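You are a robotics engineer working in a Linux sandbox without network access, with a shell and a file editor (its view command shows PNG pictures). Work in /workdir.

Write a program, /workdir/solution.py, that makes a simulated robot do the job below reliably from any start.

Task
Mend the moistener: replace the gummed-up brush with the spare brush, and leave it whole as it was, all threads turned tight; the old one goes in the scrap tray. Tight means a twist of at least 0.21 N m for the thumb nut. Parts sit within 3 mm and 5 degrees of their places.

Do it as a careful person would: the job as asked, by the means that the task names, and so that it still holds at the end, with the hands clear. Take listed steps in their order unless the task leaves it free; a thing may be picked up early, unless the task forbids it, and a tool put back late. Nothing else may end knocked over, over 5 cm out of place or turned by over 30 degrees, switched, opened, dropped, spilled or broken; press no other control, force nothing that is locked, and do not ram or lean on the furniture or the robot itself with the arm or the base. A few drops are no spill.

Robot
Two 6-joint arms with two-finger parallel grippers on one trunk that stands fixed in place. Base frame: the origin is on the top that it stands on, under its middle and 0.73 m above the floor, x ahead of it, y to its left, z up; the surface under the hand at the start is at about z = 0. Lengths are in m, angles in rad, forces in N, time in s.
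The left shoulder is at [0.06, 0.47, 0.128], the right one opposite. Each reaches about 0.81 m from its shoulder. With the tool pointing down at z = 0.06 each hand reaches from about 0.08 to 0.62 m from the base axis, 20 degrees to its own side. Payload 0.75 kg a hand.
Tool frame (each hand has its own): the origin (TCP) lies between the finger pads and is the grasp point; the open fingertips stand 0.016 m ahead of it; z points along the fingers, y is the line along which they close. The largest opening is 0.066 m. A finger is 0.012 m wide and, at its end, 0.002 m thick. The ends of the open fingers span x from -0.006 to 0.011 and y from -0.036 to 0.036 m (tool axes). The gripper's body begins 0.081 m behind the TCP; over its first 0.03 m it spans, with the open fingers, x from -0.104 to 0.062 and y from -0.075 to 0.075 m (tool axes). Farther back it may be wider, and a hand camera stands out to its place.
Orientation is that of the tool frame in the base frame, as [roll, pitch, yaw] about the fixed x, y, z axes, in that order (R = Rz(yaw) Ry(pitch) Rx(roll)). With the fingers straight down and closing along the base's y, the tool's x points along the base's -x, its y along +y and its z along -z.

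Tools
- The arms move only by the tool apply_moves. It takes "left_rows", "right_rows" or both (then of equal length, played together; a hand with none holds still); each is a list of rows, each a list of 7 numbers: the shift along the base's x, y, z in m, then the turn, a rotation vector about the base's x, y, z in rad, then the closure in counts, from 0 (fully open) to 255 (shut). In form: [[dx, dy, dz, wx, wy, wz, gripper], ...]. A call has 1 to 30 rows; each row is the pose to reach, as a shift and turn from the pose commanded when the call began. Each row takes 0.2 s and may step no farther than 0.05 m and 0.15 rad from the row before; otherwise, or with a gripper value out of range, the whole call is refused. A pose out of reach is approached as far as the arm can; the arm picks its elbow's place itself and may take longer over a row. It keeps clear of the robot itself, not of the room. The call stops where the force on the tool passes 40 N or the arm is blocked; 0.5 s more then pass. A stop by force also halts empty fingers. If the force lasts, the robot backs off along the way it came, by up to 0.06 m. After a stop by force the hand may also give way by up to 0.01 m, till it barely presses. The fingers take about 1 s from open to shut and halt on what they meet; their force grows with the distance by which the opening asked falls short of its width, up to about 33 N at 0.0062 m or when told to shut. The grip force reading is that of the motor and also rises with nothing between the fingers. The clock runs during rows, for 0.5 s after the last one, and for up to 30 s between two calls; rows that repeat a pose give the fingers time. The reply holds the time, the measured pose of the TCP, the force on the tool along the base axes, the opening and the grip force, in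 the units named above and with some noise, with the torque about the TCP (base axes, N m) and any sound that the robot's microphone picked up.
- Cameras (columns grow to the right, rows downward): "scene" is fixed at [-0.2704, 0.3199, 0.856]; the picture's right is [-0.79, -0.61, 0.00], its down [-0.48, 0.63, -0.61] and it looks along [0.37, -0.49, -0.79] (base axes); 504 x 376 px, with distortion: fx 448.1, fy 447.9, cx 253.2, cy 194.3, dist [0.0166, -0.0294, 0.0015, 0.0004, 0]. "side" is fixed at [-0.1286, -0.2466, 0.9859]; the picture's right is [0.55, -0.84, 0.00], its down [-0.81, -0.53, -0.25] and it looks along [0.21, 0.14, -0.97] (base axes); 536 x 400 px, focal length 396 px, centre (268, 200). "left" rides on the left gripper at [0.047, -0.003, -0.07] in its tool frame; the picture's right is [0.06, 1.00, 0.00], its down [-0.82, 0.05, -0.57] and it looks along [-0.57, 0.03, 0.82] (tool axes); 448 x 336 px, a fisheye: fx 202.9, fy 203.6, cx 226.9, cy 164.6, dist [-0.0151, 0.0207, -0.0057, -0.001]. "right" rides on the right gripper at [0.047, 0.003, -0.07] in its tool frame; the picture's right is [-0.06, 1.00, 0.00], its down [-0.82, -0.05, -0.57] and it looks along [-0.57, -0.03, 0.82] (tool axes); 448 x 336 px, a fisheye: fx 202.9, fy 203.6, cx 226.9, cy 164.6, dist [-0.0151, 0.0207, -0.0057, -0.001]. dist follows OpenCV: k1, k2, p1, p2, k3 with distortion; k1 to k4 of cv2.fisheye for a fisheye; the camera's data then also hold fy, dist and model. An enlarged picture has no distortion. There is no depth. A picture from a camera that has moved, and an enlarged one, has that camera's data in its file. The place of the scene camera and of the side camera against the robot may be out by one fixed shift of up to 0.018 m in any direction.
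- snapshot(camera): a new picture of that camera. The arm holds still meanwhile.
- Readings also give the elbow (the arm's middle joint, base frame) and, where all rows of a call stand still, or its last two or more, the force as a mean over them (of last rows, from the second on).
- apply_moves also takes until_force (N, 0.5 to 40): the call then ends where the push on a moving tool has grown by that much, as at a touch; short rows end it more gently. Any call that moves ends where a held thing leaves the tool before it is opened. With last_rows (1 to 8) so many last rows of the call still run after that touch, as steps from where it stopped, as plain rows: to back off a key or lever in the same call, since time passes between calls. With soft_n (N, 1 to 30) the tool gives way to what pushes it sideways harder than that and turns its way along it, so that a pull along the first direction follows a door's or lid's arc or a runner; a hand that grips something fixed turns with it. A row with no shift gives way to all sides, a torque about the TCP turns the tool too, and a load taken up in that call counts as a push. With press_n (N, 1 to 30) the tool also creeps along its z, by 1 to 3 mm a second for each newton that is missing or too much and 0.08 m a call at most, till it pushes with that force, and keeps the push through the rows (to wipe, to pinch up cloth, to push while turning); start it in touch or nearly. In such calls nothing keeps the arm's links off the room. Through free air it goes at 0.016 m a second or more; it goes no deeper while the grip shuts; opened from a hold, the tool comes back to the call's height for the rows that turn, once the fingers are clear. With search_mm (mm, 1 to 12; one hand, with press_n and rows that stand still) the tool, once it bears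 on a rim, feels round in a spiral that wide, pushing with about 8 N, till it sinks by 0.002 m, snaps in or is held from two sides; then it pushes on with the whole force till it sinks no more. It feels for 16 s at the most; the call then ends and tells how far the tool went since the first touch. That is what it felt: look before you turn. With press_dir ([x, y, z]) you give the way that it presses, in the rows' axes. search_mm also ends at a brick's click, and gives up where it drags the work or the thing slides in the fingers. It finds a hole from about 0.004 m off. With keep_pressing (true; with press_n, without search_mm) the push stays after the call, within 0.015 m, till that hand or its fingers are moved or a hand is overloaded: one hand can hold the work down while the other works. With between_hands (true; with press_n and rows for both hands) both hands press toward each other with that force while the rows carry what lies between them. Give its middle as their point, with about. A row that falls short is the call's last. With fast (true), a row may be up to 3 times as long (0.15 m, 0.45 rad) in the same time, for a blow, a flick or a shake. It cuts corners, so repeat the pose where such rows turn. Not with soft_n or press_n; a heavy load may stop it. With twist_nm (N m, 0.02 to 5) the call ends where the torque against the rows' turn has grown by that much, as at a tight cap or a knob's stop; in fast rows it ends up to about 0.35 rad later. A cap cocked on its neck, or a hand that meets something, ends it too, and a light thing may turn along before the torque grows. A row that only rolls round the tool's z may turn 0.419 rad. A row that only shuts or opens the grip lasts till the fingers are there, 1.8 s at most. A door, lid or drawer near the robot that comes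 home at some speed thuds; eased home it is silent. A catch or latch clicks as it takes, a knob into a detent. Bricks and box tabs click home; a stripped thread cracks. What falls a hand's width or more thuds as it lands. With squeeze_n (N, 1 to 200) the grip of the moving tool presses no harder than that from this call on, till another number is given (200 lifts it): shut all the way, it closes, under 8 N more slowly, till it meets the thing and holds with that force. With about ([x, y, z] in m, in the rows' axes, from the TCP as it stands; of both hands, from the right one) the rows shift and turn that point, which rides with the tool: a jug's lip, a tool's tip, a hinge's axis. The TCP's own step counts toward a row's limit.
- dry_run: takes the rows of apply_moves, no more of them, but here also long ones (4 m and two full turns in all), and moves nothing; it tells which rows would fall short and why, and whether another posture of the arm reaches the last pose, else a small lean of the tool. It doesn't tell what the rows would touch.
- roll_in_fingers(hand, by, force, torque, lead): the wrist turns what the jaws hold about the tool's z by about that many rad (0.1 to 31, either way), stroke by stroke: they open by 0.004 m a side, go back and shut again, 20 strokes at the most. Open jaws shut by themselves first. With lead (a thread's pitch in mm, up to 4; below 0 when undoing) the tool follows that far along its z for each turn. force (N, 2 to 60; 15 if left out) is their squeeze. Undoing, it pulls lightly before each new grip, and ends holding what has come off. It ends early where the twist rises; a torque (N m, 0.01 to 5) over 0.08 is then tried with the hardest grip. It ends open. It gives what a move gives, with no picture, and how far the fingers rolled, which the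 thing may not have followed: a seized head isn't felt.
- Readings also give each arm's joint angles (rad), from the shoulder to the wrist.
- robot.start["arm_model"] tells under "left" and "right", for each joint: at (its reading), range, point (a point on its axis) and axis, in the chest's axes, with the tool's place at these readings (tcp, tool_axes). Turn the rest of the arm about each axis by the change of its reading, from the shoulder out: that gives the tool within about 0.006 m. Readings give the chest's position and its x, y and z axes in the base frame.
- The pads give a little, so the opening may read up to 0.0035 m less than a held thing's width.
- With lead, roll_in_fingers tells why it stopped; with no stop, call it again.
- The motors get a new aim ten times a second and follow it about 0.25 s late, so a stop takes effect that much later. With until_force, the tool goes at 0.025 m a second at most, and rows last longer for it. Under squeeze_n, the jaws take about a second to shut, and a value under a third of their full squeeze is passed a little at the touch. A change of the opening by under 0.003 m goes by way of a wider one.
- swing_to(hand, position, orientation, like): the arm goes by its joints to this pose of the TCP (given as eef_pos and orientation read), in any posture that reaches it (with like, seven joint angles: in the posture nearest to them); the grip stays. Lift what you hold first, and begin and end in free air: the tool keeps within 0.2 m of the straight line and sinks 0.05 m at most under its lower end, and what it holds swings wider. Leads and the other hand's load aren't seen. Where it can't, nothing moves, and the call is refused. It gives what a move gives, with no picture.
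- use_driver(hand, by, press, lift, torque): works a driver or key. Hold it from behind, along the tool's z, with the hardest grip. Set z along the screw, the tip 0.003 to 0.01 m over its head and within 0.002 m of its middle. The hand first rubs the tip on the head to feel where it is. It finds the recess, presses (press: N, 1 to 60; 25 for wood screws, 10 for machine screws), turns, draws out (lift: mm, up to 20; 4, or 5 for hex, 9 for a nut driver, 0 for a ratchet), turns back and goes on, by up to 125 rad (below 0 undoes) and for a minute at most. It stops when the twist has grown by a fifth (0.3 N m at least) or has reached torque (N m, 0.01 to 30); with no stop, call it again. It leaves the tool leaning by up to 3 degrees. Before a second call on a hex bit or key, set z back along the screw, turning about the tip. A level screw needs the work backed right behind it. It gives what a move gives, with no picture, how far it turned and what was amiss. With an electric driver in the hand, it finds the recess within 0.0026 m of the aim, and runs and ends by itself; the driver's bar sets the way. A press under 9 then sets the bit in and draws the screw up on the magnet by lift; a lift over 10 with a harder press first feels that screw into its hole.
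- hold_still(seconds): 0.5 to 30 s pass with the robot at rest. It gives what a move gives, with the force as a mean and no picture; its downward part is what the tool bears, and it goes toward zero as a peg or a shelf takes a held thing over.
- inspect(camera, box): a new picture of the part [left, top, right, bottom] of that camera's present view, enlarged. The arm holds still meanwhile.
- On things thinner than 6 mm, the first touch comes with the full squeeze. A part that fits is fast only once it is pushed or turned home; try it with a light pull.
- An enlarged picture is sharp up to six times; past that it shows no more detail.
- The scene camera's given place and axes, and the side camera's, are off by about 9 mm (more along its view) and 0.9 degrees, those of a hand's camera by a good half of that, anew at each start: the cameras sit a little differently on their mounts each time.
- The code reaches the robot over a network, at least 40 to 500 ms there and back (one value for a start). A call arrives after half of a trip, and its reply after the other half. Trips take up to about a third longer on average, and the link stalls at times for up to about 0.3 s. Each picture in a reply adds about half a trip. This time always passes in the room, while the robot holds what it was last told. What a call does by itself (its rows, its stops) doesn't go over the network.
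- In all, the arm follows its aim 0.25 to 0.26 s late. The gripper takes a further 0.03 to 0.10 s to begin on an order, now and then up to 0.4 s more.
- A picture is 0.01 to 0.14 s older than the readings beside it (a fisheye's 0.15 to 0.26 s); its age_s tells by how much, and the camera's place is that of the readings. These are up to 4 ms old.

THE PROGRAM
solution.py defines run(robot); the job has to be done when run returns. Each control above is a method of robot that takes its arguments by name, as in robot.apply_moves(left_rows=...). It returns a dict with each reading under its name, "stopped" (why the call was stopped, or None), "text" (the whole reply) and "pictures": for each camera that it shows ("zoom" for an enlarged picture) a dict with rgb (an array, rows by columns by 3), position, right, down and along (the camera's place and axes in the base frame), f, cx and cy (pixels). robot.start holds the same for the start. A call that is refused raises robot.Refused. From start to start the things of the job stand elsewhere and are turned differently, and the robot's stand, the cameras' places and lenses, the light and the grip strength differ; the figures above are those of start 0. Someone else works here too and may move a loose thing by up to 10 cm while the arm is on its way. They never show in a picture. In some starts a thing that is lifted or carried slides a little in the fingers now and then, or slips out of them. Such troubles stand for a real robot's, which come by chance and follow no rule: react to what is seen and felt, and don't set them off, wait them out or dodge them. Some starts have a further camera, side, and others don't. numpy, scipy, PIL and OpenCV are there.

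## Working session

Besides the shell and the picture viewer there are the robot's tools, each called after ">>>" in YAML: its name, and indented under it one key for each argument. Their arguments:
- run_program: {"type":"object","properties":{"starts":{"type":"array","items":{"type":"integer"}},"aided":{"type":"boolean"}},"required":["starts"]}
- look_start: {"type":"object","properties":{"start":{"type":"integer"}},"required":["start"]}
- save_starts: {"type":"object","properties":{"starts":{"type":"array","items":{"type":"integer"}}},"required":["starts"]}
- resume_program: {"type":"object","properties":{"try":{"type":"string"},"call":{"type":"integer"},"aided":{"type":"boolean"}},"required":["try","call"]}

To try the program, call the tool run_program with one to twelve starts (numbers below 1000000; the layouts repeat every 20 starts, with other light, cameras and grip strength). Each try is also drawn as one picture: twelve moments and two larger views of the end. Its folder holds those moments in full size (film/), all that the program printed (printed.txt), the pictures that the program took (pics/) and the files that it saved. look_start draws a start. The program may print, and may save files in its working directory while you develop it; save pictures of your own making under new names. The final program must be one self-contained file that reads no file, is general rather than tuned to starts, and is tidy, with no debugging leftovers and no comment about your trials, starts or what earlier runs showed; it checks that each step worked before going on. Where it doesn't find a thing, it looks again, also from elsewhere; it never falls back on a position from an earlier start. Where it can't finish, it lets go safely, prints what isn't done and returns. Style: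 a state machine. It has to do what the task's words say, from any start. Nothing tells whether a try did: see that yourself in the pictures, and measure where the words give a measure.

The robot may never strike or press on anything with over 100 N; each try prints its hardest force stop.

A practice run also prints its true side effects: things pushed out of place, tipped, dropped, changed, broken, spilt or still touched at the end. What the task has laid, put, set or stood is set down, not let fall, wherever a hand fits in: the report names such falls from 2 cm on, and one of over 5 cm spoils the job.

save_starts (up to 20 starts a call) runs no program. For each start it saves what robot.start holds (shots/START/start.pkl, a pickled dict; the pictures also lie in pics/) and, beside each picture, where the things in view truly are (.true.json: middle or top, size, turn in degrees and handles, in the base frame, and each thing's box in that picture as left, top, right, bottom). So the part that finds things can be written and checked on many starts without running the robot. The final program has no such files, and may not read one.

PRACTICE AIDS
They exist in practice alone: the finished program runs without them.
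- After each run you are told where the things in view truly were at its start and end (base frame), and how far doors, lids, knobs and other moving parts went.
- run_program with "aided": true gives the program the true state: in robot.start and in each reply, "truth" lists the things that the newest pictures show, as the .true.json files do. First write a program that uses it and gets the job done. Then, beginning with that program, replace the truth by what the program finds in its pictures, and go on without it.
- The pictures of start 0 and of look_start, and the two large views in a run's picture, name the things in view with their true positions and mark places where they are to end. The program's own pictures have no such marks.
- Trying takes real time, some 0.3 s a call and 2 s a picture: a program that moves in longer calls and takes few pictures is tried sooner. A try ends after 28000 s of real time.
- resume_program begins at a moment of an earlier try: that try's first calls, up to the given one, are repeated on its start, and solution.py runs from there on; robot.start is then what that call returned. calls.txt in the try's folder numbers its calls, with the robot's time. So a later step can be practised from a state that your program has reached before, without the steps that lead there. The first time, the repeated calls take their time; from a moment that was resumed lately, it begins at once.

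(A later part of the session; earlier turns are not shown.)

```bash
cd /workdir && cat src/geom.py src/vision.py src/fit.py
```

```text
from collections import Counter, namedtuple

import cv2
import numpy as np
from scipy import ndimage
from scipy.spatial.transform import Rotation

# ---------------------------------------------------------------- geometry

def rot(vector):
    return cv2.Rodrigues(np.asarray(vector, float))[0]


def rotvec(matrix):
    return Rotation.from_matrix(matrix[:3, :3]).as_rotvec()


def frame(position=(0, 0, 0), rotation=None):
    T = np.eye(4)
    T[:3, 3] = position
    if rotation is not None:
        T[:3, :3] = rotation
    return T


def inv(T):
    return frame(-T[:3, :3].T @ T[:3, 3], T[:3, :3].T)


def apply(T, points):
    return np.asarray(points, float) @ T[:3, :3].T + T[:3, 3]


def apply_all(poses, points):
    """The points at each of many poses, shaped (points, poses, 3)."""
    return np.einsum('kij,nj->nki', poses[:, :3, :3], points) + poses[:, :3, 3]


def unit(v):
    v = np.asarray(v, float)
    return v / np.maximum(np.linalg.norm(v, axis=-1, keepdims=True), 1e-12)


def yawed(angle):
    return rot([0, 0, angle])


def pointing_down(yaw):
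    """Tool axes with the fingers down and the hand camera looking toward the heading yaw."""
    return yawed(yaw) @ np.diag([-1.0, 1.0, -1.0])


def difference(A, B):
    """Shift and turn, in the common axes, that lead from pose B to pose A."""
    return np.r_[A[:3, 3] - B[:3, 3], rotvec(A[:3, :3] @ B[:3, :3].T)]


def moved(T, step):
    return frame(T[:3, 3] + step[:3], rot(step[3:]) @ T[:3, :3])


def raised(pose, height):
    return frame([0, 0, height]) @ pose


def backed(hand, distance):
    return hand @ frame([0, 0, -distance])


def tilt(pose):
    return np.arccos(np.clip(pose[2, 2], -1, 1))


def heading_of(pose):
    return np.arctan2(pose[1, 0], pose[0, 0])


class Chain:
    """Kinematics of one arm, from the robot's own description."""
    JOINTS = [0, 1, 3, 4, 5, 6]

    def __init__(self, model, chest):
        pick = lambda key: np.array(model[key], float)[self.JOINTS]
        self.at, self.range = pick('at'), pick('range')
        self.points = apply(chest, pick('point'))
        self.axes = unit(pick('axis') @ chest[:3, :3].T)
        axes = Rotation.from_matrix(np.array(model['tool_axes']).T).as_matrix()
        self.home = chest @ frame(model['tcp'], axes)

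    def forward(self, q, jacobian=False):
        T, lines = np.eye(4), []
        for point, axis, angle in zip(self.points, self.axes, q - self.at):
            lines.append((apply(T, point), T[:3, :3] @ axis))
            R = rot(axis * angle)
            T = T @ frame(point - R @ point, R)
        T = T @ self.home
        if not jacobian:
            return T
        return T, np.array([np.r_[np.cross(a, T[:3, 3] - p), a] for p, a in lines]).T

    def inverse(self, T, q):
        """Joint angles near q for the pose T, and whether they reach it."""
        q = np.array(q, float)
        for _ in range(60):
            now, J = self.forward(q, True)
            error = difference(T, now)
            if np.abs(error).max() < 1e-6:
                return q, True
            step = J.T @ np.linalg.solve(J @ J.T + 1e-6 * np.eye(6), error)
            step *= min(1.0, 0.3 / max(np.abs(step).max(), 1e-9))
            q = np.clip(q + step, self.range[:, 0], self.range[:, 1])
        return q, False

# ---------------------------------------------------------------- cameras

TO_TINT = np.array([[1 / 3, 1.0, -0.5], [1 / 3, 0.0, 1.0], [1 / 3, -1.0, -0.5]])    # log RGB to brightness, warmth, greenness


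class View:
    """One picture with its lens. pose is the camera's place in the base frame, as reported unless it is known better;
    an enlarged picture takes the bench's colour from the whole picture."""

    def __init__(self, picture, pose=None, whole=None):
        self.rgb = np.asarray(picture['rgb'])
        self.height, self.width = self.rgb.shape[:2]
        axes = np.array([picture['right'], picture['down'], picture['along']], float).T
        self.pose = frame(picture['position'], Rotation.from_matrix(axes).as_matrix()) if pose is None else pose
        self.focal = np.array([picture['f'], picture.get('fy', picture['f'])], float)
        self.centre = np.array([picture['cx'], picture['cy']], float)
        self.fisheye = picture.get('model') == 'fisheye'
        self.dist = np.array(picture.get('dist', [0.0] * 5), float)
        self.log = np.log(self.rgb.astype(np.float32) + 16.0)
        self.bench = self.bench_colour() if whole is None else whole.bench

    def grid(self, step):
        return np.stack(np.meshgrid(np.arange(0, self.width, step), np.arange(0, self.height, step)), -1).astype(float)

    def bench_colour(self):
        pixels = self.grid(6)
        slope = self.rays(pixels) @ self.pose[2, :3]
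        colours = self.log[::6, ::6][self.shows(pixels) & (slope < np.median(slope))]
        light = colours.mean(1)
        return np.median(colours[light >= np.percentile(light, 45)], 0)

    def blurred(self, sigma):
        return cv2.GaussianBlur(self.log, (0, 0), sigma)

    def tints(self):
        return (self.blurred(0.7) - self.bench) @ TO_TINT

    def project(self, points):
        """Pixels of points given in the camera's axes."""
        x, y, z = np.moveaxis(np.asarray(points, float), -1, 0)
        k = self.dist
        if self.fisheye:
            radius = np.maximum(np.hypot(x, y), 1e-12)
            a = np.arctan2(radius, z)
            scale = a * (1 + k[0] * a ** 2 + k[1] * a ** 4 + k[2] * a ** 6 + k[3] * a ** 8) / radius
            u, v = x * scale, y * scale
        else:
            z = np.maximum(z, 1e-4)
            x, y = x / z, y / z
            r2 = np.minimum(x * x + y * y, 1.5)
            scale = 1 + k[0] * r2 + k[1] * r2 ** 2 + k[4] * r2 ** 3
            u = x * scale + 2 * k[2] * x * y + k[3] * (r2 + 2 * x * x)
            v = y * scale + k[2] * (r2 + 2 * y * y) + 2 * k[3] * x * y
        return np.stack([u, v], -1) * self.focal + self.centre

    def rays(self, pixels):
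        """Unit rays, in the camera's axes, through pixels."""
        pixels = np.asarray(pixels, float)
        plain = (pixels - self.centre) / self.focal
        for _ in range(6):
            angle = np.maximum(np.linalg.norm(plain, axis=-1, keepdims=True), 1e-9)
            if self.fisheye:
                rays = np.concatenate([plain / angle * np.sin(angle), np.cos(angle)], -1)
            else:
                rays = unit(np.concatenate([plain, np.ones_like(angle)], -1))
            plain = plain + (pixels - self.project(rays)) / self.focal
        return rays

    def shows(self, pixels, margin=2.0):
        inside = (pixels > margin).all(-1) & (pixels < np.array([self.width, self.height]) - 1 - margin).all(-1)
        if self.fisheye:
            inside &= np.linalg.norm((pixels - self.centre) / self.focal, axis=-1) < 1.08
        return inside

    def sample(self, image, pixels):
        pixels = np.asarray(pixels, np.float32)
        return cv2.remap(image, pixels[..., 0], pixels[..., 1], cv2.INTER_LINEAR, borderMode=cv2.BORDER_REPLICATE)

# ---------------------------------------------------------------- fitting solid models to edges

# Each material against the bench, in log units: brightness, warmth, greenness, and how far the brightness strays.
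MATERIALS = {
    'bench': (0.0, 0.0, 0.0, 0.25), 'blue': (-1.05, -0.7, -0.13, 0.35), 'steel': (0.05, -0.02, 0.0, 1.0),
    'ferrule': (-0.4, 0.0, 0.0, 0.6), 'yellow': (-0.35, 1.35, 0.46, 0.4), 'red': (-0.68, 1.15, -0.43, 0.3),
    'brass': (-0.9, 1.0, 0.33, 0.4), 'cream': (-0.2, 0.28, 0.065, 0.5), 'gum': (-1.1, 0.56, -0.025, 0.4),
    'black': (-1.2, -0.07, -0.02, 0.3), 'white': (0.08, 0.0, 0.0, 0.5), 'bore': (-1.4, 1.0, -0.4, 0.4),
    'sheen': (-0.62, -0.06, -0.02, 0.4), 'hidden': (-2.0, 0.0, 0.0, 0.1)}
MATERIAL = {name: index for index, name in enumerate(MATERIALS)}
TINTS, STRAY = np.array(list(MATERIALS.values()))[:, :3], np.array(list(MATERIALS.values()))[:, 3]
TONES = TINTS @ np.linalg.inv(TO_TINT)
MODEL_ERROR = 0.00015
GOOD_FIT = 0.45                                              # the least share of an outline that a picture must bear out


class Solid:
    """A convex solid between two outlines with equally many corners; trust weighs its edges."""

    def __init__(self, lower, upper, material, trust=1.0):
        count = len(lower)
        self.corners = np.vstack([lower, upper])
        self.material, self.trust = MATERIAL[material], trust
        ring, after = np.arange(count), (np.arange(count) + 1) % count
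        self.edges = np.vstack([np.c_[ring, after], np.c_[ring, after] + count, np.c_[ring, ring + count]])
        faces = [ring, ring + count] + [[a, b, b + count, a + count] for a, b in zip(ring, after)]
        planes = []
        for face in faces:
            points = self.corners[face]
            middle = points.mean(0)
            normal = unit(np.cross(points - middle, np.roll(points, -1, 0) - middle).sum(0))
            normal *= np.sign(normal @ (middle - self.corners.mean(0)))
            planes.append(np.r_[normal, (self.corners @ normal).max()])
        self.planes = np.array(planes)
        self.middle = self.corners.mean(0)
        self.radius = np.linalg.norm(self.corners - self.middle, axis=1).max()

    def depth(self, origin, rays):
        """Distance along each ray to the solid (inf where it misses), and how squarely the ray meets it."""
        result, square = np.full(len(rays), np.inf), np.ones(len(rays))
        offset = self.middle - origin
        near = np.flatnonzero(offset @ offset - (rays @ offset) ** 2 < self.radius ** 2)
        if len(near):
            rate = rays[near] @ self.planes[:, :3].T
            rate[np.abs(rate) < 1e-12] = 1e-12
            reach = (self.planes[:, 3] - self.planes[:, :3] @ origin) / rate
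            face = np.arange(len(near)), np.where(rate < 0, reach, -np.inf).argmax(1)
            leave = np.where(rate > 0, reach, np.inf).min(1)
            result[near] = np.where((reach[face] < leave) & (reach[face] > 0), reach[face], np.inf)
            square[near] = -rate[face]
        return result, square


def prism(outline, bottom, top, material, trust=1.0, at=(0, 0)):
    outline = np.asarray(outline, float) + at
    level = np.ones((len(outline), 1))
    return Solid(np.hstack([outline, level * bottom]), np.hstack([outline, level * top]), material, trust)


def oblong(half_x, half_y, radius=0.0):
    if not radius:
        return np.array([[half_x, half_y], [-half_x, half_y], [-half_x, -half_y], [half_x, -half_y]])
    arcs = []
    for quarter, centre in enumerate(oblong(half_x - radius, half_y - radius)):
        angles = (quarter + np.linspace(0, 1, 4)) * np.pi / 2
        arcs.append(centre + radius * np.c_[np.cos(angles), np.sin(angles)])
    return np.vstack(arcs)


def disc(radius, corners=16):
    angles = np.arange(corners) * 2 * np.pi / corners
    return radius * np.c_[np.cos(angles), np.sin(angles)]


def corners(solids):
    return np.vstack([solid.corners for solid in solids])


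def cast(scene, rays):
    """Depth and material of what each ray meets first; scene lists (solids, pose in the camera)."""
    depth, material, square = np.full(len(rays), np.inf), np.zeros(len(rays), int), np.ones(len(rays))
    for solids, pose in scene:
        origin, local = inv(pose)[:3, 3], rays @ pose[:3, :3]
        for solid in solids:
            reach, angle = solid.depth(origin, local)
            nearer = reach < depth
            depth[nearer], material[nearer], square[nearer] = reach[nearer], solid.material, angle[nearer]
    material[(material == MATERIAL['black']) & (square < 0.2)] = MATERIAL['sheen']
    return depth, material


class Outline:
    """The points of a body's edges that a view should show, with the colour step expected at each."""

    def __init__(self, view, solids, pose, others=(), spacing=5.0):
        self.view = view
        first = np.vstack([s.corners[s.edges[:, 0]] for s in solids])
        second = np.vstack([s.corners[s.edges[:, 1]] for s in solids])
        trust = np.concatenate([np.full(len(s.edges), s.trust) for s in solids])
        ends = [np.clip(view.project(apply(pose, p)), -300, 800) for p in (first, second)]
        length = np.linalg.norm(ends[0] - ends[1], axis=1)
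        counts = np.where((trust > 0) & (length > 1.5), np.clip(length / spacing, 1, 80), 0).astype(int)
        edge = np.repeat(np.arange(len(counts)), counts)
        share = (np.arange(len(edge)) - np.repeat(np.cumsum(counts) - counts, counts) + 0.5) / counts[edge]
        self.edge, self.weight = edge, trust[edge]
        self.along = unit(second - first)[edge]
        self.points = first[edge] + (second - first)[edge] * share[:, None]
        self.step = np.zeros((len(edge), 3))
        self.stray = np.zeros(len(edge))
        seen = apply(pose, self.points)
        self.flaw = MODEL_ERROR / self.weight * view.focal[0] / np.linalg.norm(seen, axis=1)
        self.keep(view.shows(view.project(seen), 3) & (seen[:, 2] > 0.01))
        if not len(self.points):
            return
        self.grain = max(1.0, np.median(self.flaw))
        pixels, normals = self.place(pose)
        scene = [(solids, pose)] + list(others)
        seen = apply(pose, self.points)
        distance = np.linalg.norm(seen, axis=1)
        rays = np.vstack([unit(seen), view.rays(pixels + 0.7 * normals), view.rays(pixels - 0.7 * normals)])
        depth, material = (a.reshape(3, -1) for a in cast(scene, rays))
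        self.step = TONES[material[1]] - TONES[material[2]]
        self.stray = np.hypot(STRAY[material[1]], STRAY[material[2]])
        self.keep((depth[0] > distance - 0.0006) & (material[1] != material[2])
                  & (material[1:] != MATERIAL['hidden']).all(0))

    def keep(self, which):
        for name in ('edge', 'weight', 'flaw', 'along', 'points', 'step', 'stray'):
            setattr(self, name, getattr(self, name)[which])

    def place(self, pose):
        pixels = self.view.project(apply(pose, self.points))
        tangent = unit(self.view.project(apply(pose, self.points + 1e-4 * self.along)) - pixels)
        return pixels, np.c_[-tangent[:, 1], tangent[:, 0]]

    def likeness(self, steps):
        """How well colour steps, shaped (points, places, 3), match the expected ones: 0 to 1."""
        light, want_light = steps.mean(-1), self.step.mean(-1)[:, None]
        want_hue = self.step - want_light
        hue_size = np.linalg.norm(want_hue, axis=1)[:, None]
        hue = np.einsum('npc,nc->np', steps, unit(want_hue))
        sure = np.clip(np.abs(want_light) / (1.3 * self.stray[:, None] + 1e-6), 0, 1)
        light = sure * light * np.sign(want_light) + (1 - sure) * np.abs(light)
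        hue_share = np.clip(hue_size / 0.7, 0, 1)
        strength = np.maximum((1 - 0.6 * hue_share) * light + 1.3 * hue_share * hue, 0)
        return strength / (strength + 0.25)

    def match(self, pose, reach):
        """Best edge within reach, in grains, of each point: its pixel, the normal there and its strength."""
        pixels, normals = self.place(pose)
        offsets = np.arange(-int(2 * reach) - 4, int(2 * reach) + 5) * 0.5 * self.grain
        spots = pixels[:, None] + offsets[None, :, None] * normals[:, None]
        sideways = np.c_[normals[:, 1], -normals[:, 0]][:, None]
        colours = sum(self.view.sample(self.view.log, spots + k * sideways) for k in (-1.2, 0, 1.2)) / 3
        likeness = self.likeness((colours[:, 4:-2] + colours[:, 5:-1] + colours[:, 6:]
                                  - colours[:, 2:-4] - colours[:, 1:-5] - colours[:, :-6]) / 3)
        before, here, after, offsets = likeness[:, :-2], likeness[:, 1:-1], likeness[:, 2:], offsets[4:-4]
        merit = np.where((here >= before) & (here > after), here, 0) * np.exp(-0.5 * (offsets / (reach * self.grain)) ** 2)
        best = np.arange(len(merit)), merit.argmax(1)
        a, b, c = before[best], here[best], after[best]
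        shift = offsets[best[1]] + 0.5 * self.grain * np.clip(0.5 * (a - c) / np.minimum(a - 2 * b + c, -1e-9), -0.5, 0.5)
        return pixels + shift[:, None] * normals, normals, np.where(merit[best] > 0, b, 0)

    def fitness(self, poses, gap):
        """A rough score for each of many nearby poses, from colour steps taken gap pixels to each side."""
        soft = self.view.blurred(gap / 2.5)
        normals = self.place(poses[len(poses) // 2])[1][:, None]
        pixels = self.view.project(apply_all(poses, self.points))
        steps = self.view.sample(soft, pixels + gap * normals) - self.view.sample(soft, pixels - gap * normals)
        return self.weight @ (self.likeness(steps) * self.view.shows(pixels)) / self.weight.sum()

    def information(self, strength):
        """Weight of each matched point; those of one edge share the model's flaw there."""
        clear = np.clip(strength / 0.5, 0, 1) ** 2
        return clear / (1 / self.weight + np.bincount(self.edge, clear)[self.edge] * self.flaw ** 2)

    def agreement(self, pose):
        """Share of the outline that has a fitting edge right on it."""
        if len(self.points) < 8:
            return 0.0
        found, normals, strength = self.match(pose, 2.5)
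        miss = ((found - self.place(pose)[0]) * normals).sum(1) / np.hypot(1.0, np.minimum(self.flaw, 1.5 * self.grain))
        return float(np.average(np.clip(strength / 0.35, 0, 1) * np.exp(-0.5 * miss ** 2), weights=self.weight))


def nudged(pose, step, pivot):
    """The pose after a shift and a turn about pivot, all given in the body's own axes."""
    turn = rot(step[3:])
    return pose @ frame(step[:3] + pivot - turn @ pivot, turn)


def refine(views, solids, start, scene, doubt, reaches=(6, 4, 2.5, 2), prior=None, pivot=(0, 0, 0)):
    """Pose of a body, in a camera that took all the views, that lays its outline on the pictures' edges.

    scene lists what else is in sight; doubt is the spread of the prior along the body's axes.
    Returns the pose and the share of the outline that agrees with the pictures."""
    pivot, doubt = np.asarray(pivot, float), np.asarray(doubt, float)
    prior = start if prior is None else prior
    offset = inv(prior) @ start
    step = np.r_[apply(offset, pivot) - pivot, rotvec(offset)]
    pose = start
    for reach in reaches:
        outlines = [Outline(view, solids, pose, scene) for view in views]
        outlines = [outline for outline in outlines if len(outline.points) >= 8]
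        if not outlines:
            return pose, 0.0
        for _ in range(2):
            matches = [outline.match(pose, reach) for outline in outlines]
            base = np.concatenate([o.information(m[2]) for o, m in zip(outlines, matches)])
            grain = np.concatenate([np.full(len(o.points), o.grain) for o in outlines])

            def misses(trial):
                place = nudged(prior, trial, pivot)
                return np.concatenate([((o.view.project(apply(place, o.points)) - m[0]) * m[1]).sum(1)
                                       for o, m in zip(outlines, matches)])
            now = misses(step)
            J = np.array([(misses(step + 1e-5 * e) - now) / 1e-5 for e in np.eye(6)]).T
            change = np.zeros(6)
            for scale in (0.6, 0.4, 0.3, 0.25):
                weight = base / (1 + ((now + J @ change) / (scale * reach * grain)) ** 2) ** 2
                change = -np.linalg.solve((J.T * weight) @ J + np.diag(doubt ** -2),
                                          (J.T * weight) @ now + step / doubt ** 2)
            step = step + change
            pose = nudged(prior, step, pivot)
    return pose, float(np.average([o.agreement(pose) for o in outlines], weights=[o.weight.sum() for o in outlines]))


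def seek(view, solids, start, span, turns, count=3, pivot=(0, 0, 0)):
    """The likeliest poses of a body that may be shifted by span across the view and turned about its z."""
    pivot = np.asarray(pivot, float)
    centre = apply(start, pivot)
    distance = np.linalg.norm(centre)
    across = unit(np.cross(centre, [0.0, 1.0, 0.0]))
    upward = unit(np.cross(centre, across))
    scale = np.linalg.norm(view.project(centre + 1e-3 * across) - view.project(centre)) / 1e-3
    pitch = max(2.5 / scale, span / 16)
    gap = 0.8 * pitch * scale
    line = np.arange(-span, span + pitch / 2, pitch)
    swings = np.array([frame(rotation=rot((a * across + b * upward) / distance)) for a in line for b in line])
    found = []
    for turn in turns:
        pose = nudged(start, np.array([0, 0, 0, 0, 0, turn]), pivot)
        outline = Outline(view, solids, pose, [], spacing=max(4.0, 2 * gap))
        if len(outline.points) >= 8:
            outline.keep(np.arange(len(outline.points)) % (1 + len(outline.points) // 250) == 0)
            grid = outline.fitness(swings @ pose, gap).reshape(len(line), len(line))
            found += [(grid.flat[k], swings[k] @ pose) for k in np.flatnonzero(grid == ndimage.maximum_filter(grid, 5))]
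    return [pose for _, pose in sorted(found, key=lambda item: -item[0])[:count]]
```

```bash
cd /workdir && cat src/models.py src/find.py src/world.py
```

```text
# ---------------------------------------------------------------- the parts (m); y runs from the nut to the tab

STUD_Y, PIN_Y, TAB_Y, PITCH_X = -0.076, 0.080, 0.053, 0.032
PLATE_Z, NUT_Z, POCKET_Z, STAND_Z, FLOOR_Z = 0.038, 0.042, 0.008, 0.006, 0.004
THREAD, LEAD = 0.008, 0.00125                                # the nut's travel on its stud, in all and for each turn
TIP, OPENING = 0.016, 0.066                                  # the fingertips ahead of the TCP; their widest opening
PAD = np.array([0.003, 0.0, TIP])                            # the middle between the fingertips, in the tool's axes


def basin(half_x, half_y, height, wall, material):
    solids = [prism(oblong(half_x, half_y), 0.0, FLOOR_Z, material)]
    for side in (1, -1):
        solids += [prism(oblong(wall / 2, half_y), 0.0, height, material, at=(side * (half_x - wall / 2), 0)),
                   prism(oblong(half_x, wall / 2), 0.0, height, material, at=(0, side * (half_y - wall / 2)))]
    return solids


def tub():
    solids = basin(0.056, 0.092, 0.033, 0.0037, 'blue') + [prism(oblong(0.0523, 0.046), FLOOR_Z, 0.03, 'white')]
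    solids += [prism(oblong(0.01, 0.038), 0.029, 0.0301, 'ferrule', 0.5, (k * PITCH_X, 0)) for k in (-1, 0, 1)]
    for y, post, top in ((STUD_Y, 0.0106, 0.0592), (PIN_Y, 0.0075, 0.0485)):
        solids += [prism(disc(post), FLOOR_Z, PLATE_Z, 'steel', 0.3, (0, y)), prism(disc(0.004), PLATE_Z, top, 'ferrule', 0.7, (0, y))]
    return solids


def plate():
    slot_x, slot_y = 0.0078, 0.0322
    end = np.vstack([oblong(0.05, 0.092, 0.0075)[:8], [[-0.05, slot_y], [0.05, slot_y]]])
    borders = [-0.05] + [k * PITCH_X + side * slot_x for k in (-1, 0, 1) for side in (-1, 1)] + [0.05]
    solids = [prism(side * end, 0.0, 0.004, 'steel') for side in (1, -1)]
    solids += [prism(oblong((b - a) / 2, slot_y), 0.0, 0.004, 'steel', at=((a + b) / 2, 0)) for a, b in zip(borders[::2], borders[1::2])]
    solids += [prism(disc(0.0052), 0.003, 0.0041, 'ferrule', 0.5, (0, y)) for y in (STUD_Y, PIN_Y)]
    return solids + [prism(oblong(0.0233, 0.0058), 0.004, 0.0345, 'yellow', at=(0, TAB_Y))]


def nut():
    return [prism(disc(0.0082), 0.0, 0.0127, 'brass', 0.5), prism(disc(0.01385, 20), 0.0127, 0.0247, 'red', 0.7),
            prism(disc(0.0043, 12), 0.024, 0.0248, 'bore', 0.5)]


def brush(bristles):
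    return [prism(oblong(0.008, 0.036), 0.0, 0.0297, 'black'),
            prism(oblong(0.0064, 0.0307), 0.0297, 0.05, 'ferrule'),
            prism(oblong(0.005, 0.03), 0.05, 0.07, bristles, 0.3)]


TUB, PLATE, NUT = tub(), plate(), nut()
CLEAN_BRUSH, GUMMED_BRUSH = brush('cream'), brush('gum')
STAND = [prism(oblong(0.026, 0.05, 0.0037), 0.0, 0.02, 'black')]
TRAY = basin(0.06, 0.075, 0.04, 0.003, 'red')


def placed(solids, pose):
    """Copies of solids, moved to a pose."""
    copies = []
    for solid in solids:
        lower, upper = np.split(apply(pose, solid.corners), 2)
        copies.append(Solid(lower, upper, list(MATERIALS)[solid.material], solid.trust))
    return copies


def finger_pair(width, sections, material):
    """Both fingers, lofted through sections of (z, least x, most x, inner y, outer y)."""
    solids = []
    for side in (1, -1):
        rings = [np.array([[x, side * (width / 2 + y), z] for x, y in ((x0, y0), (x1, y0), (x1, y1), (x0, y1))])
                 for z, x0, x1, y0, y1 in sections]
        solids += [Solid(a, b, material) for a, b in zip(rings, rings[1:])]
    return solids


FINGER_SHAPE = [(TIP, -0.0015, 0.0087, -0.0003, 0.0006), (-0.025, -0.0163, 0.0175, 0.0039, 0.0175), (-0.081, -0.042, 0.0247, 0.006, 0.042)]
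FINGER_MASK = [(TIP + 0.001, -0.0023, 0.0097, -0.001, 0.0015), (-0.025, -0.0173, 0.0187, 0.003, 0.02),     # a little too large
               (-0.03, -0.0193, 0.0217, 0.003, 0.05), (-0.081, -0.0423, 0.0247, 0.006, 0.075)]
FINGERTIPS = finger_pair(OPENING, FINGER_SHAPE[:2], 'black') + finger_pair(OPENING, FINGER_MASK[1:], 'hidden')

# ---------------------------------------------------------------- finding a body anywhere and in any pose

class Evidence:
    """For each pixel of a view, how much better each material explains it than the things known to be in sight."""

    def __init__(self, view, scene):
        self.view = view
        spread = np.c_[STRAY + 0.15, 0.06 + 0.24 * np.abs(TINTS[:, 1]), 0.03 + 0.22 * np.abs(TINTS[:, 2])]
        misfit = (((view.tints()[:, :, None] - TINTS) / spread).astype(np.float32) ** 2).sum(-1)
        self.fits = np.exp(-0.125 * misfit ** 2 / (1 + 0.1 * misfit))
        pixels, size = view.grid(3), (view.width, view.height)
        depth, material = (a.reshape(pixels.shape[:2]) for a in cast(scene, view.rays(pixels.reshape(-1, 2))))
        enlarged = lambda image: cv2.resize(image.astype(np.float32), size, interpolation=cv2.INTER_NEAREST)
        self.depth = enlarged(np.minimum(ndimage.maximum_filter(depth, 3), 9.0))
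        self.open = (enlarged(material != MATERIAL['hidden']) > 0) & view.shows(view.grid(1), 0)
        self.known = enlarged(ndimage.maximum_filter(material > 0, 5)) > 0
        blur = 3 + 2 * int(view.focal[0] / 200)
        explained = np.max([enlarged(ndimage.maximum_filter(material == k, blur)) * self.fits[..., k] for k in np.unique(material)], 0)
        self.gain = (self.fits - np.maximum(explained, 0.3)[..., None]) * self.open[..., None]

    def patches(self, material):
        """Middle and area, in pixels, of each unexplained patch of a material."""
        mask = (self.gain[..., MATERIAL[material]] > 0.2).astype(np.uint8)
        _, _, stats, middles = cv2.connectedComponentsWithStats(cv2.morphologyEx(mask, cv2.MORPH_CLOSE, np.ones((3, 3), np.uint8)))
        return [(middle, area) for middle, area in zip(middles[1:], stats[1:, cv2.CC_STAT_AREA]) if area >= 6]

    def read(self, table, skin, poses):
        """A table's value under each point of a skin at each pose, and the pixels that the point covers (0 if unseen)."""
        points, materials, patch = skin
        seen = apply_all(poses, points)
        distance, pixels = np.linalg.norm(seen, axis=-1), self.view.project(seen)
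        u, v = np.moveaxis(np.clip(pixels.round(), 0, [self.view.width - 1, self.view.height - 1]).astype(int), -1, 0)
        visible = self.view.shows(pixels, 0) & self.open[v, u] & (distance < self.depth[v, u] + 0.012)
        return table[v, u, materials[:, None]], visible * patch * (self.view.focal[0] / distance) ** 2

    def score(self, skin, poses):
        gain, cover = self.read(self.gain, skin, poses)
        return (gain * cover).sum(0)

    def colouring(self, skin, pose):
        """How well the worst of a body's main materials shows where it should: 0 to 1."""
        fits, cover = (a[:, 0] for a in self.read(self.fits, skin, pose[None]))
        parts = [skin[1] == k for k in np.unique(skin[1]) if cover[skin[1] == k].sum() > 0.04 * cover.sum()]
        return min((np.average(fits[part], weights=cover[part]) for part in parts), default=0.0)


def skin_of(solids, pose, count=32):
    """Evenly spread points of a body's side that faces the camera, their materials, and the area that each stands for."""
    seen = apply(pose, corners(solids))
    along = unit(seen.mean(0))
    across = unit(np.cross(along, [0.0, 1.0, 0.0]))
    axes = np.array([across, np.cross(along, across)])
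    flat = seen @ axes.T / (seen @ along)[:, None]
    low, size = flat.min(0), np.ptp(flat, axis=0)
    share = (np.stack(np.meshgrid(np.arange(count), np.arange(count)), -1).reshape(-1, 2) + 0.5) / count
    rays = unit(along + (low + share * size) @ axes)
    depth, material = cast([(solids, pose)], rays)
    hit = np.isfinite(depth)
    return apply(inv(pose), rays[hit] * depth[hit, None]), material[hit], size.prod() * (seen.mean(0) @ along / count) ** 2


def anneal(evidence, solids, pose, pivot, scene, looseness):
    """Shake a rough pose, ever more gently, toward the one that suits the colours and edges best."""
    random = np.random.default_rng(0)
    for scale in (1.0, 0.7, 0.5, 0.35, 0.25):
        centre = apply(pose, pivot)
        distance, skin = np.linalg.norm(centre), skin_of(solids, pose, 24)
        shifts = scale * (0.003 * random.normal(size=(161, 3)) + 0.04 * random.normal(size=(161, 1)) * centre)
        turns = scale * looseness * random.normal(size=(161, 3))
        shifts[80] = turns[80] = 0.0
        poses = np.array([frame(shift) @ nudged(pose, np.r_[0, 0, 0, turn], pivot) for shift, turn in zip(shifts, turns)])
        score = evidence.score(skin, poses)
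        score /= max(score.max(), 0.1 * len(skin[0]) * skin[2] * (evidence.view.focal[0] / distance) ** 2)
        gap = max(1.5, scale * 0.005 * evidence.view.focal[0] / distance)
        outline = Outline(evidence.view, solids, pose, scene, spacing=max(5.0, 2 * gap))
        if len(outline.points) >= 8:
            score += 2 * outline.fitness(poses, gap)
        pose = poses[score.argmax()]
    return pose


def hunt(view, solids, mark, turns, levels, looseness, scene, allowed):
    """Poses in the base frame, each with its merit and the best first, at which a view seems to show a body.

    The body has a patch of the material mark, about one of the turns, and its lowest point near one of the levels."""
    evidence, origin, to_camera = Evidence(view, scene), view.pose[:3, 3], inv(view.pose)
    marked = corners([solid for solid in solids if solid.material == MATERIAL[mark]])
    pivot, sides, looseness = marked.mean(0), np.sort(np.ptp(marked, axis=0)), np.array([looseness, looseness, 0.12])
    found = []
    for middle, area in sorted(evidence.patches(mark), key=lambda patch: -patch[1]):
        ray = view.pose[:3, :3] @ view.rays(middle)
        reach = lambda height: origin + ray * (height - origin[2]) / min(ray[2], -0.05)
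        place = reach(np.median(levels) + pivot[2])
        share = area * (np.linalg.norm(place - origin) / view.focal[0]) ** 2 / (sides[1] * sides[2])
        if not allowed(place) or not 0.08 < share < 4.0 or len(found) >= 12:
            continue
        rough = []
        for turn in turns:
            skin = skin_of(solids, to_camera @ frame(place - turn @ pivot, turn))
            shown = skin[0][skin[1] == MATERIAL[mark]]
            if len(shown) >= 3:
                spot, low = turn @ shown.mean(0), (corners(solids) @ turn[2]).min()
                poses = np.array([to_camera @ frame(reach(level - low + spot[2]) - spot, turn) for level in levels])
                score = evidence.score(skin, poses)
                rough.append((score.max(), poses[score.argmax()]))
        starts = []
        for _, pose in sorted(rough, key=lambda item: -item[0]):
            if len(starts) < 2 + len(levels) and all(np.linalg.norm(difference(pose, other)[3:]) > 0.4 for other in starts):
                starts.append(pose)
        for pose in starts:
            pose = anneal(evidence, solids, pose, pivot, scene, looseness)
            pose, agreement = refine([view], solids, pose, scene, [0.01] * 3 + list(looseness), (5, 4, 3, 2), pivot=pivot)
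            found.append((view.pose @ pose, agreement * min(1.0, evidence.colouring(skin_of(solids, pose), pose) / 0.55)))
    return sorted(found, key=lambda item: -item[1])

# ---------------------------------------------------------------- the things and the bench

def cloud(solids, spacing=0.008):
    """Points along the edges of solids."""
    lines = [np.linspace(a, b, 2 + int(np.linalg.norm(b - a) / spacing)) for solid in solids for a, b in solid.corners[solid.edges]]
    return np.unique(np.vstack(lines).round(5), axis=0)


FINGERS = np.vstack([cloud(finger_pair(0.001, FINGER_SHAPE, 'black'), 0.005) * [share, 1, 1] for share in (1.0, 0.6, 0.2)])
PALM = cloud([prism(oblong(0.083, 0.075), -0.111, -0.081, 'black', at=(-0.021, 0)),
              prism(oblong(0.014, 0.02), -0.1, -0.064, 'black', at=(0.048, 0))], 0.02)
ON_FACE, ON_EDGE = rot([0, np.pi / 2, 0]), rot([np.pi / 2, 0, 0])
ASKEW = [rot(angle * np.array(axis)) for angle in (0.45, -0.45, 1.15, -1.15) for axis in ((1, 0, 0), (0, 1, 0))]
POLE_RADIUS = 0.045

Hold = namedtuple('Hold', 'pose width cost')                 # the hand's pose in the thing's axes


def hand_cloud(width):
    return np.vstack([FINGERS + np.sign(FINGERS) * [0, (width - 0.001) / 2, 0], PALM])


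def hand_pose(point, heading, lean=0.0):
    """The hand with its fingertips at a point, facing heading and leaning so that the tips lead."""
    return frame(point, pointing_down(heading) @ rot([0, -lean, 0])) @ frame(-PAD)


def pinches(point, heading, leans, depth, width, cost=0.0):
    """Holds across a width, with the fingertips depth beyond a point."""
    return [Hold(backed(hand_pose(point, heading, lean), -depth), width, cost) for lean in np.radians(leans)]


def circle(count, whole=2 * np.pi):
    return [yawed(whole * k / count) for k in range(count)]


NUT_HOLDS = (pinches((0, 0, 0.0187), 0, (0, 20, -20, -35, -45), 0.004, 0.0272)
             + pinches((0, 0, 0.0187), 0, (-130, -135), 0.0, 0.0272))
PLATE_HOLDS = [hold for heading in (0, np.pi) for hold in pinches((0, TAB_Y, 0.02), heading, (0, 17, -17, 30), 0.005, 0.0116)]
BRUSH_HOLDS = (pinches((0, 0, 0.045), np.pi / 2, (0, 7, 14, 21, -14, -45, 45, 90, -90), 0.006, 0.0122)
               + pinches((0, 0, 0.044), 0, (0, -45, -50), 0.002, 0.061, 0.6) + pinches((0, 0, 0.044), 0, (90, -90), 0.004, 0.061, 0.3))


class Thing:
    """A rigid thing. place is its pose in the axes of its host (an arm or another thing), or in the base frame if it
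    has no host; it is None while the thing is lost. twins are the turns that leave it looking the same, rests the ways
    it can lie, and levels the heights over its seat at which a hand that brings it looks again."""

    def __init__(self, name, solids, mark=None, holds=(), twins=1, rests=(), seat=None, levels=()):
        self.name, self.solids, self.mark, self.holds, self.seat, self.levels = name, solids, mark, holds, seat, levels
        self.twins = [frame(rotation=turn) for turn in circle(twins)]
        self.rests = [np.eye(3), *rests]
        self.cloud = cloud(solids)
        self.middle = (self.cloud.min(0) + self.cloud.max(0)) / 2
        self.host = self.place = self.last_seen = None

    @property
    def pose(self):
        if self.host is None:
            return self.place
        return None if self.host.pose is None else self.host.pose @ self.place

    def put(self, pose, host=None):
        self.host, self.place = host, pose if host is None else inv(host.pose) @ pose

    @property
    def root(self):
        """The thing that this one sits in, or else itself."""
        return self.host if isinstance(self.host, Thing) else self

    def lose(self):
        self.last_seen = apply(self.pose, self.middle)
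        self.put(None)

    def lowest(self, pose):
        return apply(pose, self.cloud)[:, 2].min()

    def turns(self, tips):
        """All headings after each of some tips, less those that look alike."""
        twins, turns = np.array(self.twins)[:, :3, :3], np.zeros((0, 3, 3))
        for turn in (yaw @ tip for tip in tips for yaw in circle(24)):
            if not (np.abs(turns[:, None] - turn @ twins).max((2, 3)) < 0.01).any():
                turns = np.concatenate([turns, [turn]])
        return turns

    def resting(self, turn, point):
        """The pose with a turn that has the thing's middle over a point and its lowest part at that point's height."""
        middle = turn @ self.middle
        return frame(np.asarray(point) - [middle[0], middle[1], self.lowest(frame(rotation=turn))], turn)


class Bench:
    """All that is known of the bench: the things of the job, where it is bare, and how high other things may stand."""
    ORIGIN, CELL, SHAPE = np.array([-0.15, -0.75]), 0.01, (90, 150)

    def __init__(self):
        brush_kind = dict(holds=BRUSH_HOLDS, twins=2, rests=[ON_FACE, ON_EDGE], levels=(0.08, 0.034))
        self.tub = Thing('moistener', TUB, 'yellow')
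        self.plate = Thing('keeper plate', PLATE, 'yellow', PLATE_HOLDS, seat=frame([0, 0, PLATE_Z]), levels=(0.056, 0.028))
        self.nut = Thing('thumb nut', NUT, 'red', NUT_HOLDS, 24, [ON_FACE, ON_FACE @ ON_FACE],
                         frame([0, STUD_Y, NUT_Z + THREAD]), (0.06, 0.038))
        self.old = Thing('gummed-up brush', GUMMED_BRUSH, 'gum', **brush_kind)
        self.spare = Thing('spare brush', CLEAN_BRUSH, 'cream', **brush_kind)
        self.brushes = [Thing('brush', CLEAN_BRUSH) for _ in range(3)]
        self.stand, self.tray = Thing('brush stand', STAND, 'cream', twins=2), Thing('scrap tray', TRAY, 'red', twins=2)
        self.parts = [self.nut, self.spare, self.old, self.plate]
        self.things = [self.tub, self.tray, self.stand] + self.parts + self.brushes
        places = [self.plate.seat, frame([0, STUD_Y, NUT_Z])] + [frame([k * PITCH_X, 0, POCKET_Z]) for k in (-1, 0, 1)]
        for thing, place in zip([self.plate, self.nut] + self.brushes, places):
            thing.host, thing.place = self.tub, place
        self.spare.host, self.spare.place = self.stand, frame([0, 0, STAND_Z])
        self.cells = np.moveaxis(np.indices(self.SHAPE), 0, -1) * self.CELL + self.ORIGIN
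        self.bare, self.height = np.zeros(self.SHAPE, bool), np.zeros(self.SHAPE)

    def known(self, but=()):
        return [thing for thing in self.things if thing.pose is not None and thing not in but]

    def group(self, thing):
        """A thing and all that sits in it."""
        return [thing] + [other for other in self.things if other.host is thing]

    def scene(self, camera, but=()):
        return [(thing.solids, inv(camera) @ thing.pose) for thing in self.known(but)]

    def at(self, table, points):
        index = np.clip(((points[..., :2] - self.ORIGIN) / self.CELL).round().astype(int), 0, np.array(self.SHAPE) - 1)
        return table[index[..., 0], index[..., 1]]

    def chart(self, sights):
        """Map the bench from views, each listed with the fingers that it shows; unknown things are taken to be steep."""
        bare, covered = np.zeros(self.SHAPE, bool), np.zeros(self.SHAPE, bool)
        for view, fingers in sights:
            evidence, tints = Evidence(view, fingers + self.scene(view.pose)), view.tints()
            slope = np.hypot(*np.gradient(cv2.GaussianBlur(tints[..., 0], (0, 0), 1.0)))
            plain = (np.abs(tints - [-0.12, -0.01, 0.0]) < [0.45, 0.07, 0.04]).all(-1) & (slope < 0.03)
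            seen = apply(inv(view.pose), np.dstack([self.cells, np.zeros(self.SHAPE)]))
            pixels = view.project(seen)
            under = lambda mask: view.sample(ndimage.minimum_filter(mask, 3).astype(np.float32), pixels) > 0.5
            valid = (view.shows(pixels) & (seen[..., 2] > 0.01) & under(evidence.open & ~evidence.known)
                     & (view.pose[2, 3] > 0.55 * np.linalg.norm(seen, axis=-1)))
            bare |= ndimage.binary_opening(valid & under(plain), np.ones((3, 3)))
            covered |= valid & ~under(plain)
        labels = ndimage.label(bare)[0]
        self.bare = bare & (np.bincount(labels.ravel())[labels] > 150)
        self.height = np.minimum(2 * self.CELL * ndimage.distance_transform_edt(ndimage.binary_closing(covered) & ~self.bare), 0.27)

    def relief(self, but=()):
        """The height of whatever stands on each cell of the bench."""
        relief = self.height.copy()
        for thing in self.known(but):
            for solid in thing.solids:
                points, mask = apply(thing.pose, solid.corners), np.zeros(self.SHAPE, np.uint8)
                outline = ((points[:, :2] - self.ORIGIN) / self.CELL)[:, ::-1].round().astype(np.int32)
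                relief = np.maximum(relief, cv2.fillConvexPoly(mask, cv2.convexHull(outline), 1) * points[:, 2].max())
        return relief

    def gap(self, points, things):
        """About the least distance from some points to some things."""
        least = 0.05
        for thing in things:
            local = apply(inv(thing.pose), points)
            local = local[((local > thing.cloud.min(0) - least) & (local < thing.cloud.max(0) + least)).all(1)]
            for solid in thing.solids if len(local) else ():
                least = min(least, (local @ solid.planes[:, :3].T - solid.planes[:, 3]).max(1).min())
        return least

    def clearance(self, points, but, floor=0.0):
        """About the least distance from some points to the bench, the pole and all but one of the things."""
        unknown = np.maximum(self.at(self.height, points) - 0.03, 0.0)
        return min((points[:, 2] - floor - unknown).min(), np.linalg.norm(points[:, :2], axis=1).min() - POLE_RADIUS,
                   self.gap(points, self.known([but])))

    def spots(self, thing, turn, count=5):
        """Poses with a turn at which a thing could lie on the bare bench, the nearest first, each with its cost."""
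        room = self.CELL * ndimage.distance_transform_edt(self.bare & (self.relief([thing]) == 0))
        centres = self.cells[(self.cells[..., 0] > 0.1) & (np.linalg.norm(self.cells, axis=-1) > 0.17) & (room > 0.03)]
        outline = apply(thing.resting(turn, (0, 0, 0)), thing.cloud)[::5, :2]
        least = self.at(room, centres[:, None] + outline).min(1, initial=1.0)
        costs = 2 * np.linalg.norm(centres - apply(thing.pose, thing.middle)[:2], axis=1) + 8 * np.maximum(0.04 - least, 0)
        costs[least < 0.015] = np.inf
        found = []
        while len(found) < count and np.isfinite(costs).any():
            best = costs.argmin()
            found.append((thing.resting(turn, (*centres[best], 0)), costs[best]))
            costs[np.linalg.norm(centres - centres[best], axis=1) < 0.06] = np.inf
        return found

    def in_the_way(self, thing):
        """Whether a loose part is not upright, or lies on or against the moistener or the tray."""
        return thing.host is None and (tilt(thing.pose) > 0.2 or self.gap(apply(thing.pose, thing.cloud), [self.tub, self.tray]) < 0.005
                                       or thing.lowest(thing.pose) > 0.025)

    def sort_in(self, thing):
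        """Note where a part that was seen by itself belongs: in the tray, on its seat, or nowhere."""
        if thing is self.old and self.tray.pose is not None:
            inside = apply(inv(self.tray.pose) @ thing.pose, thing.middle)
            if (np.abs(inside) < corners(TRAY).max(0) + [0, 0, 0.012]).all():
                return thing.put(thing.pose, self.tray)
        for twin in thing.twins if thing.seat is not None else ():
            miss = difference(thing.pose @ twin, self.tub.pose @ thing.seat)
            shift = miss[:3] + np.cross(miss[3:], thing.middle)
            play = (THREAD, 0.25) if thing is self.nut else (0.0, 0.08)
            if np.linalg.norm(shift[:2]) < 0.0045 and -0.006 - play[0] < shift[2] < 0.006 and np.linalg.norm(miss[3:]) < play[1]:
                thing.host, thing.place = self.tub, raised(thing.seat, np.clip(shift[2], -play[0], 0.0))
                return
```

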